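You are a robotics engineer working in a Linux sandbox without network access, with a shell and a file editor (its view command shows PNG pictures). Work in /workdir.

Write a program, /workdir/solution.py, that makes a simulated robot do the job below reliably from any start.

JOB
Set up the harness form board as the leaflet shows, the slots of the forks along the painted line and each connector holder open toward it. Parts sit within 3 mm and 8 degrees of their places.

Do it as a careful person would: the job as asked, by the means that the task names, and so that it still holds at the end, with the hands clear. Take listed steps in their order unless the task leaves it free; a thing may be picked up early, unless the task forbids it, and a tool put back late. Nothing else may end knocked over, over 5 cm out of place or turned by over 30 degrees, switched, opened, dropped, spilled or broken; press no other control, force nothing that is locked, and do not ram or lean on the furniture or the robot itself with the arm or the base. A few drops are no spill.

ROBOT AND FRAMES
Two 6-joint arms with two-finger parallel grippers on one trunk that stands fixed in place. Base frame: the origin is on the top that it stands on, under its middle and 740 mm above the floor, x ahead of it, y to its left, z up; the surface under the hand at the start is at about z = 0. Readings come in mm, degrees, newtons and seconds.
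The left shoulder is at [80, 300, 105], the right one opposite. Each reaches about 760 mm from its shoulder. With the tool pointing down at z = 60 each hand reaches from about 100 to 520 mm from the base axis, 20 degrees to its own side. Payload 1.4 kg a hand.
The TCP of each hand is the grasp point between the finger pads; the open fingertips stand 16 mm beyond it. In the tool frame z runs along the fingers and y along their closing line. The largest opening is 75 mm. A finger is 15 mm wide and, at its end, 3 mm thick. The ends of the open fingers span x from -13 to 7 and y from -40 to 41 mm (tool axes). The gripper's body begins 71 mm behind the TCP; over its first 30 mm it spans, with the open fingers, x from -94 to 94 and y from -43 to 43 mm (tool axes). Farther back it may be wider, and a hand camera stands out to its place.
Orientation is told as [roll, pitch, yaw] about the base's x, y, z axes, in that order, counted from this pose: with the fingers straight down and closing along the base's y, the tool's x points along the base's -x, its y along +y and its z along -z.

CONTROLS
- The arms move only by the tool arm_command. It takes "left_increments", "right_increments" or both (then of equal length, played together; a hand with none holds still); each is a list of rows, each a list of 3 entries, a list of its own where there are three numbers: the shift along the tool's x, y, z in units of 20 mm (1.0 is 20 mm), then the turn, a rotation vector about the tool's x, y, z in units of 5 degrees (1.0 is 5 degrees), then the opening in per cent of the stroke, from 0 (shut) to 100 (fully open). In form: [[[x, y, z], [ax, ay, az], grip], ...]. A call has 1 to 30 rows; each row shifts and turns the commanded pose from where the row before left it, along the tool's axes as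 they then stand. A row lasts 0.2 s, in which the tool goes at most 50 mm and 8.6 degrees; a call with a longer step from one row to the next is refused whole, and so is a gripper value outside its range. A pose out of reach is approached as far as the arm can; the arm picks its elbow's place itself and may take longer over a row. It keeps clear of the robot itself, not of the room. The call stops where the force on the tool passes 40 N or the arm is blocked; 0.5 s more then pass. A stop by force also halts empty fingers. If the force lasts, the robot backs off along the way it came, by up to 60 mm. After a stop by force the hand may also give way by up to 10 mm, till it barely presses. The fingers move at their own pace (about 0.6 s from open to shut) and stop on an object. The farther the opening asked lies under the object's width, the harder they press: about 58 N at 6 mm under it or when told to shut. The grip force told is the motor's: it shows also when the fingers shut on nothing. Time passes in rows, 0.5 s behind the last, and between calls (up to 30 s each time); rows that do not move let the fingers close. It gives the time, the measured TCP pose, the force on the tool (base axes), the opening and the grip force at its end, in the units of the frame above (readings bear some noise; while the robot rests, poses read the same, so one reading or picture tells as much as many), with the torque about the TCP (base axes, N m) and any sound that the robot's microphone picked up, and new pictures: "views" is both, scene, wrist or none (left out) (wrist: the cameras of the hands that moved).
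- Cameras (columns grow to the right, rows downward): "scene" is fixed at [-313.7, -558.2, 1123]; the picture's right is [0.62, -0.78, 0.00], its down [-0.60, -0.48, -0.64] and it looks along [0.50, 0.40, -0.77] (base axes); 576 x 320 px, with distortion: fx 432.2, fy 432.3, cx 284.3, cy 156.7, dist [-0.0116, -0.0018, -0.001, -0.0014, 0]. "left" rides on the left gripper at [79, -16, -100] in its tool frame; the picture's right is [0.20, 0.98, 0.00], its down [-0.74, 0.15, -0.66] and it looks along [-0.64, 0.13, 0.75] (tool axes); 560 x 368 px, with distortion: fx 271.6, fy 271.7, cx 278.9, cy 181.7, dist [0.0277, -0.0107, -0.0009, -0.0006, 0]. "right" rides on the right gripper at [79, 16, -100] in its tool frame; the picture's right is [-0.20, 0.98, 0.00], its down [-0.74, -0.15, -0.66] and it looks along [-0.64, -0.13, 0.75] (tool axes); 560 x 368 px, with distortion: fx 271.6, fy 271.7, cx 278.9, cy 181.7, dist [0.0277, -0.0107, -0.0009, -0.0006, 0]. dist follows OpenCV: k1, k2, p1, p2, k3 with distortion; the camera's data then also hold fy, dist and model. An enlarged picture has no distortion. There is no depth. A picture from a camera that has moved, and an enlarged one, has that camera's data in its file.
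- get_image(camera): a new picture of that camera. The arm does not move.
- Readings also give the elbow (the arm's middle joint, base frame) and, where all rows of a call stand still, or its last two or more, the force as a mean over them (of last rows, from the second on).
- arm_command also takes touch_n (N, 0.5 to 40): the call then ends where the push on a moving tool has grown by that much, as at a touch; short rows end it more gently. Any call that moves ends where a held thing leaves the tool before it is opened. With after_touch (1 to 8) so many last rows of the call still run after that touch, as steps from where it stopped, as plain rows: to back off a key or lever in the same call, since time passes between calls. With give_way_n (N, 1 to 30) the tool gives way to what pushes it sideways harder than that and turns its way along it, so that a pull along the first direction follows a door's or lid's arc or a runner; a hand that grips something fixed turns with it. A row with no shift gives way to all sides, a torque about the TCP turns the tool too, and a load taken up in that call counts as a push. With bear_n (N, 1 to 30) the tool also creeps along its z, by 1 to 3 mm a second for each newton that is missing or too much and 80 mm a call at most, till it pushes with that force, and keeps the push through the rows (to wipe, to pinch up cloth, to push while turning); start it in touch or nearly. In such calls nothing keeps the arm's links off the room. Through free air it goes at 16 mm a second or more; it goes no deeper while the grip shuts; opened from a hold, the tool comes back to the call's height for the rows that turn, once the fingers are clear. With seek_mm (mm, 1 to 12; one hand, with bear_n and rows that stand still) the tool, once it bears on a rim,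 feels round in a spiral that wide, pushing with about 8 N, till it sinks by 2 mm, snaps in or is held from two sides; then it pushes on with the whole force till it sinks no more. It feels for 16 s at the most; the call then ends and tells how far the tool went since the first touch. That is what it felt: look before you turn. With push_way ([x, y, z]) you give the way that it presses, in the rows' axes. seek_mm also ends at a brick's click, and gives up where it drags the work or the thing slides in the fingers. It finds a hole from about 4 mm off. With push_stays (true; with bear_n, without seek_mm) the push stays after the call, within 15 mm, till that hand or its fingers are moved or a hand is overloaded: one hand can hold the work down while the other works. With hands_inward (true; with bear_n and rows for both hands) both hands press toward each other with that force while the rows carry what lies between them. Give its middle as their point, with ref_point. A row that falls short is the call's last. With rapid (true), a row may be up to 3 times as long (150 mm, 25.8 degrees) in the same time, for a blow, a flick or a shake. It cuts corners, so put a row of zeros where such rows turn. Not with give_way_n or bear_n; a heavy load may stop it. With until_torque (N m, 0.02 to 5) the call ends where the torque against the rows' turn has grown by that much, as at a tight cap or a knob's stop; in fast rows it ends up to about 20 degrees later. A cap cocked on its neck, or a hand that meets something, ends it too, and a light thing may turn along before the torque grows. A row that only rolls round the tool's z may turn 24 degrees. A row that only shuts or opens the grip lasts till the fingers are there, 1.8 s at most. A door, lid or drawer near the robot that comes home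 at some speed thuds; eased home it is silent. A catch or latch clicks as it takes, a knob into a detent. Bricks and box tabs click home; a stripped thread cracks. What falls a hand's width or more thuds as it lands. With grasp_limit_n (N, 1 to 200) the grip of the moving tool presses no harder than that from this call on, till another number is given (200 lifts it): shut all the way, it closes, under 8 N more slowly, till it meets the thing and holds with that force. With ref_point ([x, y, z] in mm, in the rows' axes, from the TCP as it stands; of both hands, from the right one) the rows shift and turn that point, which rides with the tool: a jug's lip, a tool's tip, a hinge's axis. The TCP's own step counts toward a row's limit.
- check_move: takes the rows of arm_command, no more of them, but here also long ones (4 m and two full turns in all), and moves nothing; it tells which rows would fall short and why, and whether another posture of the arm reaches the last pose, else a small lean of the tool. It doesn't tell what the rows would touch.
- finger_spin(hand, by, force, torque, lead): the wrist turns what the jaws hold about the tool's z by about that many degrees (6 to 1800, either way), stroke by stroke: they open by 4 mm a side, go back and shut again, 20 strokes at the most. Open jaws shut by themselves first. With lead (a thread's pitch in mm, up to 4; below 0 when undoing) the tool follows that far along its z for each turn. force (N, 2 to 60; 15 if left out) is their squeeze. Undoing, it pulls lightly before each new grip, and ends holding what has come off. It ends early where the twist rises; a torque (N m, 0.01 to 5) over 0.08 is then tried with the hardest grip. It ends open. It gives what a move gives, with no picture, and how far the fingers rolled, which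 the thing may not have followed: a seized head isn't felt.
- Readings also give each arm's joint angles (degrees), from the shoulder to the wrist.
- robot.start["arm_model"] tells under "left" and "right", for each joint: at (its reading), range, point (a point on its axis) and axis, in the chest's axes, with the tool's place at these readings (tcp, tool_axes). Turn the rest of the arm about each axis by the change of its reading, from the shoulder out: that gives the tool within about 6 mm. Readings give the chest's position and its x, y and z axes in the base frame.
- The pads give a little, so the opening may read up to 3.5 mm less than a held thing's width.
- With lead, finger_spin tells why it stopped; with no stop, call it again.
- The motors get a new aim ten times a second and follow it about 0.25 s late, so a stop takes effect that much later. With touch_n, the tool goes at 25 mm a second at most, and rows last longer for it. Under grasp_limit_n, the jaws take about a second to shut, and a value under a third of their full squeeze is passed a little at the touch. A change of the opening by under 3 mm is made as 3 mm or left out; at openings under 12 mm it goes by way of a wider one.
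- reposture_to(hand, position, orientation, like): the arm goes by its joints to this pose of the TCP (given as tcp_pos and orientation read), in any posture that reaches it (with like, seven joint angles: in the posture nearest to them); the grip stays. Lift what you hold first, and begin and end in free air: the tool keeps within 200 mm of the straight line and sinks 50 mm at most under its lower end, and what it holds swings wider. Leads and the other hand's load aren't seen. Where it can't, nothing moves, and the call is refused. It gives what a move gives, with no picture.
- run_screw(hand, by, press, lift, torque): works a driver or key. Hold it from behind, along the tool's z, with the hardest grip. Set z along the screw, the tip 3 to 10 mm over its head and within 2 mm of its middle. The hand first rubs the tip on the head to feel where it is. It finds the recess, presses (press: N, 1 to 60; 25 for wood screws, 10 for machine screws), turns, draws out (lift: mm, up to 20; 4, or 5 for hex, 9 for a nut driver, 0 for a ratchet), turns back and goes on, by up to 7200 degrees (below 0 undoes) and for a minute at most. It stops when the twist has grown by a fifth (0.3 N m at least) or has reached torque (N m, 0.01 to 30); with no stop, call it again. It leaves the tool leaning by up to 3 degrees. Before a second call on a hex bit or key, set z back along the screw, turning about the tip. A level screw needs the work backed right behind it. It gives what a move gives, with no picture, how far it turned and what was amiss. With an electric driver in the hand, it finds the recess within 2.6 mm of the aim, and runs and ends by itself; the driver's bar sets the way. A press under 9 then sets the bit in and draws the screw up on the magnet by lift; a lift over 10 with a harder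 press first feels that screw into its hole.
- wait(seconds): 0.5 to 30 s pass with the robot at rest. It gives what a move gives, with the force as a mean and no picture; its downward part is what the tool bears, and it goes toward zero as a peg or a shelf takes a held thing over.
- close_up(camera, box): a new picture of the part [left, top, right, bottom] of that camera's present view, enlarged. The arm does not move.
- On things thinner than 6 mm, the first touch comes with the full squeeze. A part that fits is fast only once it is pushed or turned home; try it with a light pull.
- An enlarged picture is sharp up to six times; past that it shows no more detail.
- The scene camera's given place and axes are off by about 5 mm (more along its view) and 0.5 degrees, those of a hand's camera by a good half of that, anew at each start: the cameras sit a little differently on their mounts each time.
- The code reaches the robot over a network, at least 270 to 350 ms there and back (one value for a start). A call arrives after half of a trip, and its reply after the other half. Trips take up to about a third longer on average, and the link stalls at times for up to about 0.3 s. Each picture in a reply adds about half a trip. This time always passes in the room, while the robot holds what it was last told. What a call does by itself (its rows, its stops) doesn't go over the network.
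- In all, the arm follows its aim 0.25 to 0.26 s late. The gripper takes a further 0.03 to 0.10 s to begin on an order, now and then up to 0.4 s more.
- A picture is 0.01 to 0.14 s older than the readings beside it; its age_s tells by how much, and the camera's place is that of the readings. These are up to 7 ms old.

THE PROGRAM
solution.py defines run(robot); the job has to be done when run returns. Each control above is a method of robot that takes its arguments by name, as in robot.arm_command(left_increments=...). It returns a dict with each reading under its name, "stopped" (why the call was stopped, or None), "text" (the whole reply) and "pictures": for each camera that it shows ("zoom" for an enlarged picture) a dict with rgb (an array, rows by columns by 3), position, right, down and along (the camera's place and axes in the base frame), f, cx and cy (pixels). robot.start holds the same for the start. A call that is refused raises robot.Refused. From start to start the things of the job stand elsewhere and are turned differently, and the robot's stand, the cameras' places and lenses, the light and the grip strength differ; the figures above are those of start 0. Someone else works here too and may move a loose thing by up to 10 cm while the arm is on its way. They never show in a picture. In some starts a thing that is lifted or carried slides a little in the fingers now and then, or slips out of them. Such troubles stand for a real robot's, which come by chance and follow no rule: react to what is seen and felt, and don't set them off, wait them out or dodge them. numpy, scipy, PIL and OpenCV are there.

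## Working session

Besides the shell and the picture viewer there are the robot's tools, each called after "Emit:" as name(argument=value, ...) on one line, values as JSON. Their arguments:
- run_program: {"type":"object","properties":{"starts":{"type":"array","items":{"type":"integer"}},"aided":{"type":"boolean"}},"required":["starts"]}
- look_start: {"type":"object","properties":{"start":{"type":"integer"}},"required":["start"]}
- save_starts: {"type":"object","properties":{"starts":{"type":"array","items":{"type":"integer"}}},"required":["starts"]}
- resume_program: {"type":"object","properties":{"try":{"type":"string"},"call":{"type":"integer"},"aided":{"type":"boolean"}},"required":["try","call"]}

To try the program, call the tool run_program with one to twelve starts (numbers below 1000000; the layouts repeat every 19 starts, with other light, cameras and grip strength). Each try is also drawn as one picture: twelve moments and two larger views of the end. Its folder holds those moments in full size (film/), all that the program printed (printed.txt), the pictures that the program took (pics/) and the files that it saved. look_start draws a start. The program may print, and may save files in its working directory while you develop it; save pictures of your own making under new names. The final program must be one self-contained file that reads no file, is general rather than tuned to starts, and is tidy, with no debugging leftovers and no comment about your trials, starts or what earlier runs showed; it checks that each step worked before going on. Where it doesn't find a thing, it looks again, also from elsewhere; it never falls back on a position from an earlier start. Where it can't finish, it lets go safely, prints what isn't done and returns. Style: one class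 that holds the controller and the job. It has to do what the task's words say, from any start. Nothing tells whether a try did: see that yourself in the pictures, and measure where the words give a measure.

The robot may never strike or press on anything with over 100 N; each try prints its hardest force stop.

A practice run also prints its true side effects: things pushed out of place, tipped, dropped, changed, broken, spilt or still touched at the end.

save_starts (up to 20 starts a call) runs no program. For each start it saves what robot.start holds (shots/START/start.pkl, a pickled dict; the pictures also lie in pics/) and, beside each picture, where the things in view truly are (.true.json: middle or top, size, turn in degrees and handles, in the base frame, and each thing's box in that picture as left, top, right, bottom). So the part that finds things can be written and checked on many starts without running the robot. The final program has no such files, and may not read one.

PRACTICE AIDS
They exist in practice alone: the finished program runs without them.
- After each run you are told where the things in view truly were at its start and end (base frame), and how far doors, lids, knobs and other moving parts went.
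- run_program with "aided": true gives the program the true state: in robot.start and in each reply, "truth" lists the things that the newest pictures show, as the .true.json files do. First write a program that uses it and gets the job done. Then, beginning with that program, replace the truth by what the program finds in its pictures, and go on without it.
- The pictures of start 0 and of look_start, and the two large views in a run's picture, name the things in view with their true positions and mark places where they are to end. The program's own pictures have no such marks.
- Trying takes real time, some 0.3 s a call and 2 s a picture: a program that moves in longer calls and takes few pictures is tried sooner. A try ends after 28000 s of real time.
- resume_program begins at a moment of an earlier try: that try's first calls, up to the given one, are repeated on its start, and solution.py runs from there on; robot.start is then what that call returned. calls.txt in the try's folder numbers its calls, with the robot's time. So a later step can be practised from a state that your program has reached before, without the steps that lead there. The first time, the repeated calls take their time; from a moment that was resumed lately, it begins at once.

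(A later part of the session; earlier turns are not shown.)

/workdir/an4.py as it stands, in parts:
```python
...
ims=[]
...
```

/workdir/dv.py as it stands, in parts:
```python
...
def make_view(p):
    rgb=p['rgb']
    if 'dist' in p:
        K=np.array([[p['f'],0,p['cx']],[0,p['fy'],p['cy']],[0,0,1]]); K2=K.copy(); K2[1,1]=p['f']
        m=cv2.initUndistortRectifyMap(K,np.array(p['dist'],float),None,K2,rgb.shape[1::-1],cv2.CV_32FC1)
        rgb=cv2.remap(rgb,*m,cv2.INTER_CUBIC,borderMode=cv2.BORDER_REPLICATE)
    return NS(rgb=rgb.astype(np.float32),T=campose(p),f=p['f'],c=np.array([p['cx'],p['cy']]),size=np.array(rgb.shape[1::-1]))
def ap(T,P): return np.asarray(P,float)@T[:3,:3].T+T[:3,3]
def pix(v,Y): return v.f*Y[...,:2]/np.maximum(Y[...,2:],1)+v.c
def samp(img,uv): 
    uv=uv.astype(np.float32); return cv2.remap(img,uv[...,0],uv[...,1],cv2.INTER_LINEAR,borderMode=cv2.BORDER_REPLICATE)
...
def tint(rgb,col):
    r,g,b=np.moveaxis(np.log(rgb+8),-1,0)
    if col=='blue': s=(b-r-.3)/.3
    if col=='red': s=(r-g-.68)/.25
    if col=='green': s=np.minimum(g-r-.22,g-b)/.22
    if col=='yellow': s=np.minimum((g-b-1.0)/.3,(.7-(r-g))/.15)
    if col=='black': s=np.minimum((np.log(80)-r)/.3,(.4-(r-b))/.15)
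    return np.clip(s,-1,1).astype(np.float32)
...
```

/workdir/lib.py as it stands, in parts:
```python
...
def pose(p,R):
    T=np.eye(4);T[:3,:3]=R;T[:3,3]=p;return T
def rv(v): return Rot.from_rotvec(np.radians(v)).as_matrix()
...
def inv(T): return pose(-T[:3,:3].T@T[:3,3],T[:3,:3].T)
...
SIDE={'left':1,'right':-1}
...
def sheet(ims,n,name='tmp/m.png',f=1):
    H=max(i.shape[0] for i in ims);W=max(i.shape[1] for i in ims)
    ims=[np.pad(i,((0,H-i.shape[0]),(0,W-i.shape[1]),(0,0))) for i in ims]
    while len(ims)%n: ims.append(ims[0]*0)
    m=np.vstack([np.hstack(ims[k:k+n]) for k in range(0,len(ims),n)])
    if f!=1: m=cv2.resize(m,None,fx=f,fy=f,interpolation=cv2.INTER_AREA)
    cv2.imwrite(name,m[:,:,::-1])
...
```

```bash
cd /workdir
cat > an5.py <<'EOF'
from dv import *
import json
np.set_printoptions(suppress=True,linewidth=200)
P=[];ims=[]
def wire(im,v,T,h,S,col):
    V=np.array([[a,b,c] for a in(-1,1) for b in(-1,1) for c in(-1,1)]);u=((pix(v,ap(inv(v.T)@T,V*h))+.5)*S).astype(int)
    for i in range(8):
        for j in range(i):
            if (V[i]!=V[j]).sum()==1: cv2.line(im,tuple(u[i]),tuple(u[j]),col,1)
for s in list(range(19))+[23]:
    t=json.load(open(f'shots/{s}/pics/000_scene.true.json'))['things'];bl=[a for a in t if a['name']=='peg block']
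    lf=[a for a in t if a['name']=='form board leaflet']
    if len(bl)==2 and abs(bl[0]['yaw']-bl[1]['yaw'])<3:
        B=pose(np.mean([a['centre'] for a in bl],0)*[1,1,0],rv([0,0,bl[0]['yaw']+90]))@pose([-20,0,0],np.eye(3))
        P+=[ap(inv(B),a['centre']) for a in t if a['size'][2] in(61,43)]
        print(s,B[:2,3].round(),bl[0]['yaw']+90,[(ap(inv(B),a['centre']).round(),a['yaw']-bl[0]['yaw']) for a in lf])
    if s in(4,12,23,8):
        v=make_view(pickle.load(open(f'shots/{s}/start.pkl','rb'))['pictures']['scene']);S=1.6;im=cv2.resize(v.rgb.clip(0,255).astype(np.uint8),None,fx=S,fy=S,interpolation=cv2.INTER_CUBIC);I=np.eye(3)
        for y in(-300,300): wire(im,v,pose([40,y,5],I),[38,100,5],S,(255,0,0));wire(im,v,pose([68,y,72],I),[48,42,72],S,(0,255,0))
        wire(im,v,pose([0,0,40],I),[48,48,40],S,(255,0,0))
        L=pose(np.array(lf[0]['centre'])*[1,1,0],rv([0,0,lf[0]['yaw']+90]));wire(im,v,L,[96.5,210,0],S,(0,255,255))
        wire(im,v,L@pose([-96.5,0,0],rv([0,28,0]))@pose([0,0,150],I),[0,210,150],S,(255,0,0))
        wire(im,v,B@pose([50,0,0],I),[400,700,0],S,(0,0,255));wire(im,v,B@pose([-45,-564,21],I),[75,65,21],S,(0,0,255))
        ims.append(im)
P=np.array(P);print(P.min(0),P.max(0));sheet(ims,2)
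EOF
python3 an5.py
```

```text
0 [322.  43.] -1.0 []
2 [321.  36.] 6.0 []
4 [316. -41.] 3.0 [(array([259.,  15., 133.]), 5.0)]
6 [355.  11.] -1.0 []
7 [ 315. -138.] 2.0 [(array([331.,  20., 133.]), 0.0)]
8 [316. -21.] -3.0 [(array([302.,  74., 133.]), 4.0)]
9 [321. -32.] -5.0 [(array([288.,  54., 133.]), 3.0)]
13 [343.  -5.] 6.0 []
14 [308. 106.] -6.0 []
16 [327. 102.] 5.0 []
17 [ 319. -135.] 7.0 [(array([295., -16., 133.]), -9.0)]
18 [285.  85.] 3.0 [(array([304.,  50., 133.]), -5.0)]
23 [316. -41.] 3.0 [(array([259.,  15., 133.]), 5.0)]
[-232.17163277 -443.34879579    8.        ] [248.1651012  456.00466143  31.        ]
```

View /workdir/tmp/m.png

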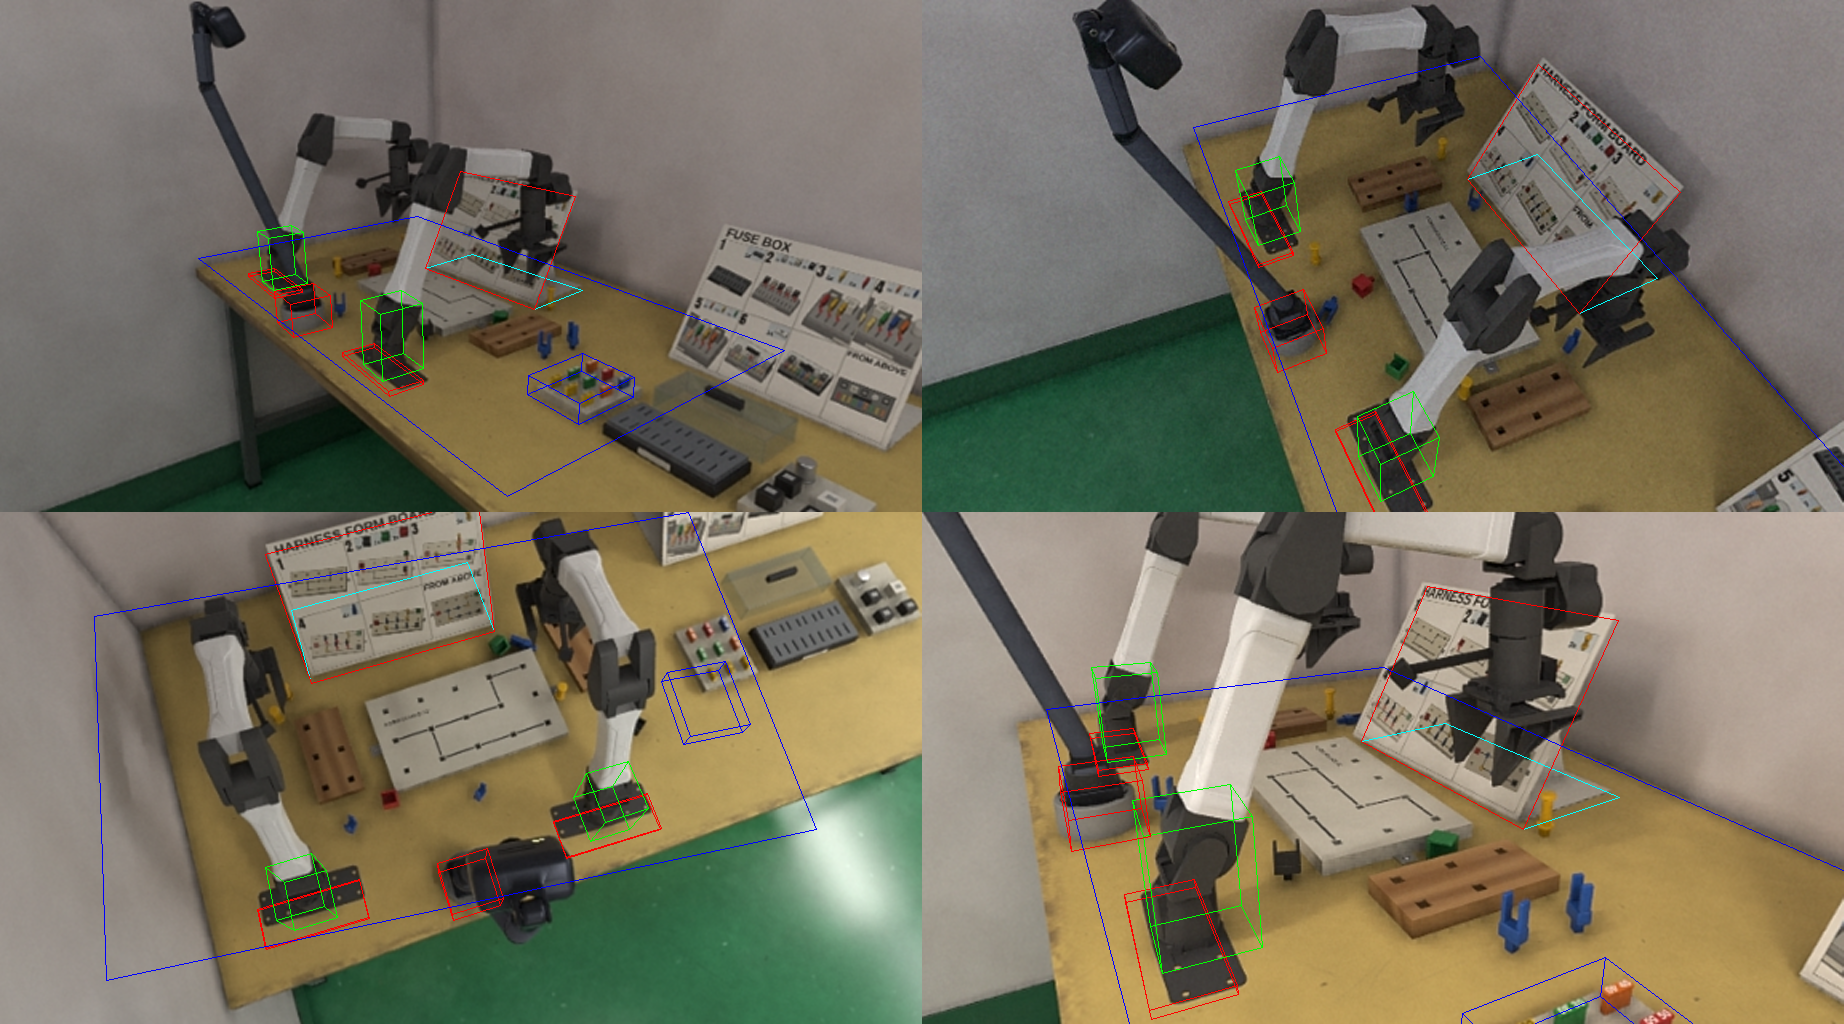

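```bash
cd /workdir
python3 -c "
from dv import *
import glob,json
np.set_printoptions(suppress=True,linewidth=200,precision=2)
T=[];Fg=[];P={}
for f in sorted(glob.glob('shots/*/start.pkl')):
    d=pickle.load(open(f,'rb'))
    for h in SIDE:
        raw=d['pictures'][h]['rgb'].astype(np.float32);im=cv2.GaussianBlur(raw,(0,0),1);l=np.log(im+8);rg=l[...,0]-l[...,1];gb=l[...,1]-l[...,2]
        m=(rg>0)&(rg<.27)&(gb>.4)&(gb<.95)
        fm=np.zeros_like(m);fm[230:260,130:160]=1
        T.append([np.median(im[m,0]),np.median(rg[m]),np.median(gb[m]),np.median(im[fm,0]),np.median(rg[fm]),np.median(gb[fm]),np.median(abs(raw-im)[fm])*1.5])
        for t in json.load(open(f.replace('start.pkl',f'pics/000_{h}.true.json')))['things']:
            if 'box' not in t or t['size'][2] not in(61,43,22): continue
            b=np.clip(t['box'],0,None);k=np.zeros_like(m);k[b[1]:b[3],b[0]:b[2]]=1;n=t['name'].split()[0];col={'routing':'blue','corner':'yellow'}.get(n,n)
            k&=(rg>.28)&(rg<.7)&(gb>.2) if n=='peg' else tint(im,col)>0
            k=cv2.erode(k.astype(np.uint8),np.ones((3,3)))>0
            if k.sum()>60: P.setdefault(col,[]).append(np.r_[np.percentile(im[k].max(1),[10,90]),np.percentile(rg[k],[10,90]),np.percentile(gb[k],[10,90])])
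print(np.percentile(T,[0,10,50,90,100],axis=0))
for k in P: print(k,len(P[k]));print(np.percentile(P[k],[0,50,100],axis=0))
for run in ('008_start13','008_start9'):
  L=pickle.load(open(f'runs/{run}/log.pkl','rb'))
  for a,b in zip(L,L[1:]):
    if b[0]=='close_up':
        v=make_view(a[2]['pictures'][b[1]['camera']]);z=make_view(b[2]['pictures']['zoom']);u=np.stack(np.meshgrid(np.arange(560.),np.arange(368.)),-1)
        w=samp(v.rgb,(u-z.c)/z.f*v.f+v.c);W=np.eye(2,3,dtype=np.float32)
        print(cv2.findTransformECC(w[...,1],cv2.GaussianBlur(z.rgb[...,1],(0,0),3),W,cv2.MOTION_TRANSLATION)[1][:,2]*v.f/z.f,z.f,z.c,z.rgb.mean((0,1))/w.mean((0,1)))
"
```

```text
[[ 96.32   0.13   0.43  30.98   0.02   0.02   0.62]
 [112.77   0.14   0.46  39.91   0.03   0.04   0.71]
 [128.07   0.16   0.51  47.65   0.05   0.1    1.08]
 [144.85   0.21   0.54  53.97   0.11   0.12   1.88]
 [154.84   0.23   0.56 144.26   0.17   0.48   2.09]]
blue 46
[[ 27.27  65.82  -0.56  -0.31  -0.6   -0.47]
 [ 56.6  100.4   -0.44  -0.24  -0.54  -0.4 ]
 [ 79.87 127.81  -0.29  -0.12  -0.4   -0.27]]
yellow 33
[[ 66.18 101.29   0.24   0.27   1.14   1.52]
 [111.38 147.97   0.27   0.3    1.28   1.83]
 [131.69 177.52   0.33   0.36   1.38   2.15]]
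red 7
[[ 54.94 123.26   0.83   1.06   0.     0.18]
 [ 62.4  127.67   1.04   1.37   0.07   0.24]
 [ 81.84 138.31   1.09   1.45   0.12   0.37]]
peg 34
[[ 19.7   76.24   0.28   0.3    0.31   0.36]
 [ 86.32 110.74   0.29   0.33   0.37   0.44]
 [111.82 143.73   0.34   0.43   0.45   0.62]]
black 11
[[ 4.6  29.75 -0.01  0.06 -0.02  0.12]
 [13.02 37.4   0.01  0.09  0.03  0.19]
 [17.3  45.58  0.03  0.12  0.05  0.25]]
green 8
[[24.17 64.35 -1.04 -0.64  0.31  0.52]
 [45.48 87.94 -0.77 -0.55  0.51  0.61]
 [89.6  99.69 -0.63 -0.4   0.58  0.7 ]]
[0.78 0.35] 1090.7 [315.3 644.9] [1.04 1.04 1.04]
[0.33 0.32] 1090.7 [315.3 644.9] [1.1 1.1 1.1]
[0.3 0.3] 1090.7 [315.3 644.9] [0.94 0.94 0.94]
[0.33 0.19] 1090.7 [315.3 644.9] [1.05 1.05 1.05]
```

```bash
cd /workdir && ls -la && cat lib.py
```

```text
total 84
drwxr-xr-x  9 agent agent 4096 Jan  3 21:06 .
drwxr-xr-x 22 root  root  4096 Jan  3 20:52 ..
drwxr-xr-x  2 agent agent 4096 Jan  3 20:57 __pycache__
-rw-r--r--  1 agent agent 1626 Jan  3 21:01 an1.py
-rw-r--r--  1 agent agent 2440 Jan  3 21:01 an2.py
-rw-r--r--  1 agent agent 3424 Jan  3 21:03 an3.py
-rw-r--r--  1 agent agent 3131 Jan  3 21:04 an4.py
-rw-r--r--  1 agent agent 1751 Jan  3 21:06 an5.py
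-rw-r--r--  1 agent agent 5418 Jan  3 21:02 dv.py
-rw-r--r--  1 agent agent 4842 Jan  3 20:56 lib.py
drwxr-xr-x  2 agent agent 4096 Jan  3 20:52 pics
drwxr-xr-x  9 agent agent 4096 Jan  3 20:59 runs
drwxr-xr-x 27 agent agent 4096 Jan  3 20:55 shots
-rw-r--r--  1 agent agent 1249 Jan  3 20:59 solution.py
drwxr-xr-x  2 agent agent 4096 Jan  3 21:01 src
drwxr-xr-x  3 agent agent 4096 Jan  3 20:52 start0
drwxr-xr-x  2 agent agent 4096 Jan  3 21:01 tmp
import numpy as np, pickle, cv2, os
from scipy.spatial.transform import Rotation as Rot
R0=np.diag([-1.,1,-1])
def rpy(o): return Rot.from_euler('xyz',o,degrees=True).as_matrix()@R0
def to_rpy(R): return Rot.from_matrix(R@R0).as_euler('xyz',degrees=True)
def pose(p,R):
    T=np.eye(4);T[:3,:3]=R;T[:3,3]=p;return T
def rv(v): return Rot.from_rotvec(np.radians(v)).as_matrix()
def vr(R): return np.degrees(Rot.from_matrix(R).as_rotvec())
def inv(T): return pose(-T[:3,:3].T@T[:3,3],T[:3,:3].T)
def rd(r,h): return pose(r[h+'_tcp_pos'],rpy(r[h+'_orientation']))
def campose(p):
    R=np.array([p['right'],p['down'],p['along']]).T
    u,s,vt=np.linalg.svd(R); return pose(p['position'],u@vt)
def rows_between(A,B,grip,mm=30,deg=6,n=None):
    w=vr(A[:3,:3].T@B[:3,:3]); d=B[:3,3]-A[:3,3]
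    n=n or max(1,int(np.ceil(max(np.linalg.norm(d)/mm,np.linalg.norm(w)/deg))))
    rows=[];R=A[:3,:3]
    for i in range(n):
        rows.append([(R.T@d/n/20).tolist(),(w/n/5).tolist(),grip]); R=R@rv(w/n)
    return rows
class Rec:
    def __init__(s,robot):
        s.robot=robot; s.log=[('start',{},robot.start)]; s.r=robot.start
        s.cmd={h:rd(s.r,h) for h in('left','right')}; s.grip={'left':100,'right':100}
    def call(s,name,**k):
        r=getattr(s.robot,name)(**k); s.log.append((name,k,dict(r),{h:s.cmd[h].copy() for h in s.cmd}))
        if 'left_tcp_pos' in r: s.r=r
        return r
    def move(s,h,T,mm=30,deg=6,hold=0,n=None,**k):
        rows=rows_between(s.cmd[h],T,s.grip[h],mm,deg,n)+[[[0,0,0],[0,0,0],s.grip[h]]]*hold; s.cmd[h]=T.copy()
        while len(rows)>30: s.call('arm_command',**{h+'_increments':rows[:30]}); rows=rows[30:]
        r=s.call('arm_command',**{h+'_increments':rows},**k)
        M=rd(r,h)
        print(h,'t',r['time'],'cmd',T[:3,3].round(1),to_rpy(T[:3,:3]).round(1),'err',(M[:3,3]-T[:3,3]).round(1),vr(M[:3,:3]@T[:3,:3].T).round(1),'F',r[h+'_wrist_force'],'op',r[h+'_opening'],r['stopped'] or '')
        return r
    def save(s,name='log.pkl'): pickle.dump(s.log,open(name,'wb'))
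def fk(m,q):
    T=np.eye(4)
    for a,p,q0,qi in zip(m['axis'],m['point'],m['at'],q):
        a=np.array(a,float)
        if not a.any(): continue
        R=rv(a/np.linalg.norm(a)*(qi-q0)); T=T@pose(np.array(p)-R@p,R)
    T=T@pose(m['tcp'],np.array(m['tool_axes']).T); T[2,3]+=105; return T
SIDE={'left':1,'right':-1}
LIM=np.array([[-148,173],[-88,118],[2,175],[-88,88],[2,178],[-118,118]],float)
def ik(h,T):
    T=np.asarray(T); s=SIDE[h]; R=T[...,:3,:3]
    W=T[...,:3,3]+R@np.array([-44.,0,-166.3])-np.array([60,300*s,105])
    az=np.arctan2(W[...,1],W[...,0]); c,n=np.cos(az),np.sin(az)
    def loc(v): return v[...,0]*c+v[...,1]*n,-v[...,0]*n+v[...,1]*c,v[...,2]
    zx,zy,zz=loc(R[...,2]); xx,xy,xz=loc(R[...,0]); yx,yy,yz=loc(R[...,1])
    pitch=np.mod(np.arctan2(zx,zz)+np.pi/4,2*np.pi)-np.pi/4
    side=np.arcsin(np.clip(zy,-1,1))
    ax,azz=np.cos(pitch),-np.sin(pitch)
    roll=np.arctan2(-(yx*ax+yz*azz),xx*ax+xz*azz)
    r=np.hypot(W[...,0],W[...,1])-20-74*np.sin(pitch); z=W[...,2]-74*np.cos(pitch)
    ce=(r*r+z*z-264.05**2-252.24**2)/(2*264.05*252.24)
    e=np.arccos(np.clip(ce,-1,1))
    q2=np.arctan2(r,z)-np.arctan2(252.24*np.sin(e),264.05+252.24*np.cos(e))
    q3=e+np.radians(13.76)
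    q=np.degrees(np.stack([-s*az,q2,q3,pitch-q2-q3,np.pi/2+s*side,-s*roll],-1))
    m=np.minimum(q-LIM[:,0],LIM[:,1]-q).min(-1)
    m=np.minimum(m,np.where(ce<1,np.degrees(e)-8,-8-100*(ce-1)))
    return q,m
def project(p,X):
    C=campose(p); Y=(np.asarray(X,float)-C[:3,3])@C[:3,:3]; x=Y[...,0]/Y[...,2]; y=Y[...,1]/Y[...,2]
    if 'dist' in p:
        k1,k2,p1,p2,k3=p['dist']; r=x*x+y*y; g=1+k1*r+k2*r*r+k3*r**3
        x,y=x*g+2*p1*x*y+p2*(r+2*x*x),y*g+p1*(r+2*y*y)+2*p2*x*y
    return np.stack([p['f']*x+p['cx'],p.get('fy',p['f'])*y+p['cy']],-1)
def zoom_at(c,cam,pic,X,half):
    u=project(pic,X); d=(np.asarray(X)-pic['position'])@pic['along']; H,W=pic['rgb'].shape[:2]
    r=max(half*pic['f']/d,H/12); 
    b=[u[0]-r,u[1]-r,u[0]+r,u[1]+r]
    b=[float(np.clip(b[0],0,W)),float(np.clip(b[1],0,H)),float(np.clip(b[2],0,W)),float(np.clip(b[3],0,H))]
    if b[2]-b[0]<8 or b[3]-b[1]<8: return None
    return c.call('close_up',camera=cam,box=b)
def tilted(p,az,tilt,roll=0):
    return pose(p,rv([0,0,az])@rv([0,-tilt,0])@rv([0,0,roll])@R0)
def sheet(ims,n,name='tmp/m.png',f=1):
    H=max(i.shape[0] for i in ims);W=max(i.shape[1] for i in ims)
    ims=[np.pad(i,((0,H-i.shape[0]),(0,W-i.shape[1]),(0,0))) for i in ims]
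    while len(ims)%n: ims.append(ims[0]*0)
    m=np.vstack([np.hstack(ims[k:k+n]) for k in range(0,len(ims),n)])
    if f!=1: m=cv2.resize(m,None,fx=f,fy=f,interpolation=cv2.INTER_AREA)
    cv2.imwrite(name,m[:,:,::-1])
def extra(r):
    std=('time','left_','right_','chest','left joints allow','right joints allow')
    return [l for l in r['text'].split('\n') if not l.startswith(std)]
```

```bash
cd /workdir && cat dv.py && cat an2.py
```

```text
from lib import *
from types import SimpleNamespace as NS
def make_view(p):
    rgb=p['rgb']
    if 'dist' in p:
        K=np.array([[p['f'],0,p['cx']],[0,p['fy'],p['cy']],[0,0,1]]); K2=K.copy(); K2[1,1]=p['f']
        m=cv2.initUndistortRectifyMap(K,np.array(p['dist'],float),None,K2,rgb.shape[1::-1],cv2.CV_32FC1)
        rgb=cv2.remap(rgb,*m,cv2.INTER_CUBIC,borderMode=cv2.BORDER_REPLICATE)
    return NS(rgb=rgb.astype(np.float32),T=campose(p),f=p['f'],c=np.array([p['cx'],p['cy']]),size=np.array(rgb.shape[1::-1]))
def ap(T,P): return np.asarray(P,float)@T[:3,:3].T+T[:3,3]
def pix(v,Y): return v.f*Y[...,:2]/np.maximum(Y[...,2:],1)+v.c
def samp(img,uv): 
    uv=uv.astype(np.float32); return cv2.remap(img,uv[...,0],uv[...,1],cv2.INTER_LINEAR,borderMode=cv2.BORDER_REPLICATE)
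def hole(r,c): return np.array([70.*(1-r),78.*(2-c),0])
LINE=[((1,0),(1,1)),((1,1),(1,2)),((1,2),(1,3)),((1,3),(0,3)),((0,3),(0,4)),((1,1),(2,1)),((2,1),(2,2)),((2,2),(2,3)),((2,3),(2,4))]
def rect_pts(c,hx,hy,step,m=1):
    P=[];N=[]
    for ax,(a,b) in enumerate(((hx,hy),(hy,hx))):
        for s in (-1,1):
            for t in np.linspace(-b+m,b-m,max(2,int(2*b/step))):
                p=np.zeros(3);n=np.zeros(3);p[ax]=s*a;p[1-ax]=t;n[ax]=s;P.append(c+p);N.append(n)
    return np.array(P),np.array(N)
def board_model(w=2,gap=8,hx=105,hy=190):
    P=[];N=[];K=[]
    for a,b in LINE:
        A,B=hole(*a),hole(*b); d=np.maximum(abs(A-B)/2-gap,w); p,n=rect_pts((A+B)/2,d[0],d[1],4); P+=[p];N+=[n];K+=[(abs(n@(A-B))>1)*1]
    p,n=rect_pts(np.zeros(3),hx,hy,8,3); P+=[p];N+=[-n];K+=[2+(n[:,1]!=0)]
    return np.vstack(P),np.vstack(N),np.concatenate(K)
def edges(img,uv,n,reach):
    k=np.arange(-reach-2,reach+3.); t=n[:,::-1]*[1,-1]
    q=uv[:,None]+k[None,:,None]*n[:,None]
    pr=sum(samp(img,q+s*t[:,None]) for s in (-1,0,1))/3
    g=pr[:,2:]-pr[:,:-2]; k=k[1:-1]
    i=1+np.argmax((g*np.exp(-.5*(k/reach)**2))[:,1:-1]*((g[:,1:-1]>=g[:,2:])&(g[:,1:-1]>=g[:,:-2])),1); j=np.arange(len(uv))
    a,b,c=g[j,i-1],g[j,i],g[j,i+1]
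    return k[i]+np.clip(.5*(a-c)/np.minimum(a-2*b+c,-1e-6),-1,1),b
def track(v,C,model,free,reaches=(30,20,12,8,5,3,3)):
    P,N,K=model; img=v.rgb[...,2]
    for reach in reaches:
        Y=ap(C,P); uv=pix(v,Y); t=pix(v,ap(C,P+.1*np.cross([0,0,1],N)))-uv; n=t[:,::-1]*[1,-1]; n/=np.linalg.norm(n,axis=1)[:,None]+1e-9
        n*=np.sign((n*(pix(v,ap(C,P+.1*N))-uv)).sum(1))[:,None]
        ok=(Y[:,2]>20)&(uv>3).all(1)&(uv<v.size-4).all(1); ok&=samp(free,uv[None])[0]>.99
        d,g=edges(img,uv[ok],n[ok],reach); idx=np.flatnonzero(ok)[g>10]; n=n[idx]; goal=uv[idx]+d[g>10,None]*n
        for it in range(8):
            Y=ap(C,P[idx]); r=((goal-pix(v,Y))*n).sum(1)
            a=np.c_[n,-(n*Y[:,:2]).sum(1)/Y[:,2]]*(v.f/Y[:,2:]); J=np.c_[a,np.radians(np.cross(Y,a))]
            s=max(.4,reach/2*.7**it); w=1/(1+(r/s)**2)**2
            H=J.T@(J*w[:,None]); x=np.linalg.solve(H+np.diag([.02]*3+[.2]*3)*reach**2,J.T@(w*r)); C=pose(x[:3],rv(x[3:]))@C
    return C,NS(idx=idx,r=r,inl=(abs(r)<.7).sum()/ok.sum(),n=ok.sum(),H=H,a=a)
def finger_free(views):
    m=np.percentile([v.rgb.max(2) for v in views],70,axis=0)<95
    m=cv2.morphologyEx(m.astype(np.uint8),cv2.MORPH_OPEN,np.ones((3,3)))
    return 1-cv2.dilate(m,np.ones((9,9))).astype(np.float32)
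def box(hx,hy,z0,z1,x=0,y=0,r=0):
    return (np.array([[x+a*(hx-r),y+b*(hy-r),z] for z in(z0+r,z1-r) for a in(-1,1) for b in(-1,1)],float),r)
def disc(R,z0,z1,r=0,n=24):
    a=np.arange(n)*2*np.pi/n
    return (np.array([[(R-r)*np.cos(t),(R-r)*np.sin(t),z] for z in(z0+r,z1-r) for t in a]),r)
def peg(h,b,c,L): return (np.vstack([box(h,h,c,L+1)[0],box(b,b,0,0)[0][:4]]),0)
def tint(rgb,col):
    r,g,b=np.moveaxis(np.log(rgb+8),-1,0)
    if col=='blue': s=(b-r-.3)/.3
    if col=='red': s=(r-g-.68)/.25
    if col=='green': s=np.minimum(g-r-.22,g-b)/.22
    if col=='yellow': s=np.minimum((g-b-1.0)/.3,(.7-(r-g))/.15)
    if col=='black': s=np.minimum((np.log(80)-r)/.3,(.4-(r-b))/.15)
    return np.clip(s,-1,1).astype(np.float32)
def outline(model,C,v,step=4):
    hs=[];o=[]
    for V,r in model:
        Y=ap(C,V);uv=pix(v,Y);i=cv2.convexHull(uv.astype(np.float32),returnPoints=False)[:,0];j=np.roll(i,-1)
        d=uv[j]-uv[i];l=np.linalg.norm(d,axis=1)+1e-9;n=d[:,::-1]*[1,-1]/l[:,None];rp=r*v.f/Y[:,2].mean()
        hs.append((n,(n*uv[i]).sum(1)+rp))
        s=np.arange(step/2,l.sum(),step);cum=np.cumsum(l);e=np.searchsorted(cum,s);t=1-(cum[e]-s)/l[e]
        o.append((i[e],j[e],t,n[e]))
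    ns=np.vstack([a[3] for a in o]);pc=np.concatenate([[k]*len(a[2]) for k,a in enumerate(o)])
    def pts(model,C):
        Y=np.vstack([ap(C,V[i]*(1-t[:,None])+V[j]*t[:,None]) for (V,r),(i,j,t,n) in zip(model,o)])
        a=np.c_[ns,-(ns*Y[:,:2]).sum(1)/Y[:,2]];a/=np.linalg.norm(a,axis=1)[:,None]
        return Y+a*np.array([r for V,r in model])[pc.astype(int),None]
    uv=pix(v,pts(model,C));ok=(uv>3).all(1)&(uv<v.size-4).all(1)
    for k,(n,b) in enumerate(hs): ok&=(pc==k)|((uv@n.T-b).max(1)>.7)
    return (lambda m,C:pix(v,pts(m,C))[ok]),ns[ok]
def sharp(rgb,uv,n):
    k=np.arange(-4,5.);t=n[:,::-1]*[1,-1];q=uv[:,None]+k[None,:,None]*n[:,None]
    pr=sum(samp(rgb,q+s*t[:,None]) for s in (-1,0,1))/3
    g=np.linalg.norm(pr[:,2:]-pr[:,:-2],axis=2);i=1+np.argmax(g[:,1:-1],1);j=np.arange(len(uv));a,b,c=g[j,i-1],g[j,i],g[j,i+1]
    return k[1:-1][i]+np.clip(.5*(a-c)/np.minimum(a-2*b+c,-1e-6),-1,1)
def tw(x): return pose(x[:3],rv(x[3:]))
from dv import *
from scipy.optimize import least_squares
np.set_printoptions(suppress=True,linewidth=200)
out=pickle.load(open('tmp/cal.pkl','rb'))
def chain(h,q,d=np.zeros(6)):
    s=SIDE[h]; q=q+d
    A=pose([60,300*s,105],rv([0,0,-s*q[0]])); B=A@pose([20,0,0],rv([0,q[1],0])); C=B@pose([0,0,264.05],rv([0,q[2]-13.76,0]))
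    D=C@pose([0,0,252.24],rv([0,q[3]+13.76,0])); E=D@pose([0,0,74],rv([-s*(q[4]-90),0,0])); F=E@pose([0,0,0],rv([0,0,-s*q[5]]))
    return [A,B,C,D,E,F,F@pose([44,0,166.3],np.eye(3))]
def tw(x): return pose(x[:3],rv(x[3:]))
for key,(rows,B,am) in out.items():
    h=key[1]; B=B@pose([-20,0,0],np.eye(3)); cam=np.mean([inv(r.read)@r.cam for r in rows],0)
    for r in rows: r.qq=ik(h,r.cam@np.linalg.inv(cam))[0]; fr=chain(h,r.qq); com=ap(fr[6],[-40,0,-130]); r.tau=np.array([np.cross(com-fr[i][:3,3],[0,0,-1])@fr[i][:3,a] for i,a in((1,1),(2,1),(3,1),(4,0))])/[300,300,100,40]
    for a,b in zip([rows[0]]+rows,rows): b.dir=np.sign(b.qq-a.qq)
    print(key,abs(chain(h,rows[0].qq)[6]-rows[0].read).max().round(2),cam[:3,3].round(2),vr(cam[:3,:3]).round(2))
    names=dict(off=6,board=3,cam=6,base=3,flex=4,back=6,gain=6,gsign=2); sig=dict(off=3,board=3,cam=3,base=3,flex=2,back=1,gain=2,gsign=1)
    for use in (['off','board','cam'],['off','board','cam','base'],['off','board','cam','flex'],['off','board','cam','base','flex'],['off','board','cam','base','flex','gain'],['off','board','cam','base','flex','back'],['off','board','cam','base','flex','back','gsign','gain']):
        def unpack(x):
            p={k:np.zeros(n) for k,n in names.items()};i=0
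            for k in use: p[k]=x[i:i+names[k]];i+=names[k]
            return p
        def err(x):
            p=unpack(x);o=[]
            Bt=B@tw(np.r_[p['board'][:2],p['base'],p['board'][2]])
            for r in rows:
                d=p['off']+np.r_[0,p['flex']*r.tau,0]+p['back']*r.dir+p['gain']*np.sin(np.radians(r.qq-[35,10,90,70,90,0]))+np.r_[0,0,0,p['gsign']*np.tanh(r.tau[2:]*10),0]
                E=inv(chain(h,r.qq,d)[6]@tw(p['cam']))@Bt@inv(r.C)@np.linalg.inv(cam); o.append(np.r_[E[:3,3],vr(E[:3,:3])])
            return np.array(o)
        s=np.concatenate([[sig[k]]*names[k] for k in use])
        x=least_squares(lambda x:np.r_[(err(x)/([.5]*3+[.15]*3)).ravel(),x/s],0.*s).x
        print('  ',use[3:],err(x).std(0).round(2))
        if len(use) in(3,5,8): print('      ',{k:v.round(2).tolist() for k,v in unpack(x).items() if k in use})
```

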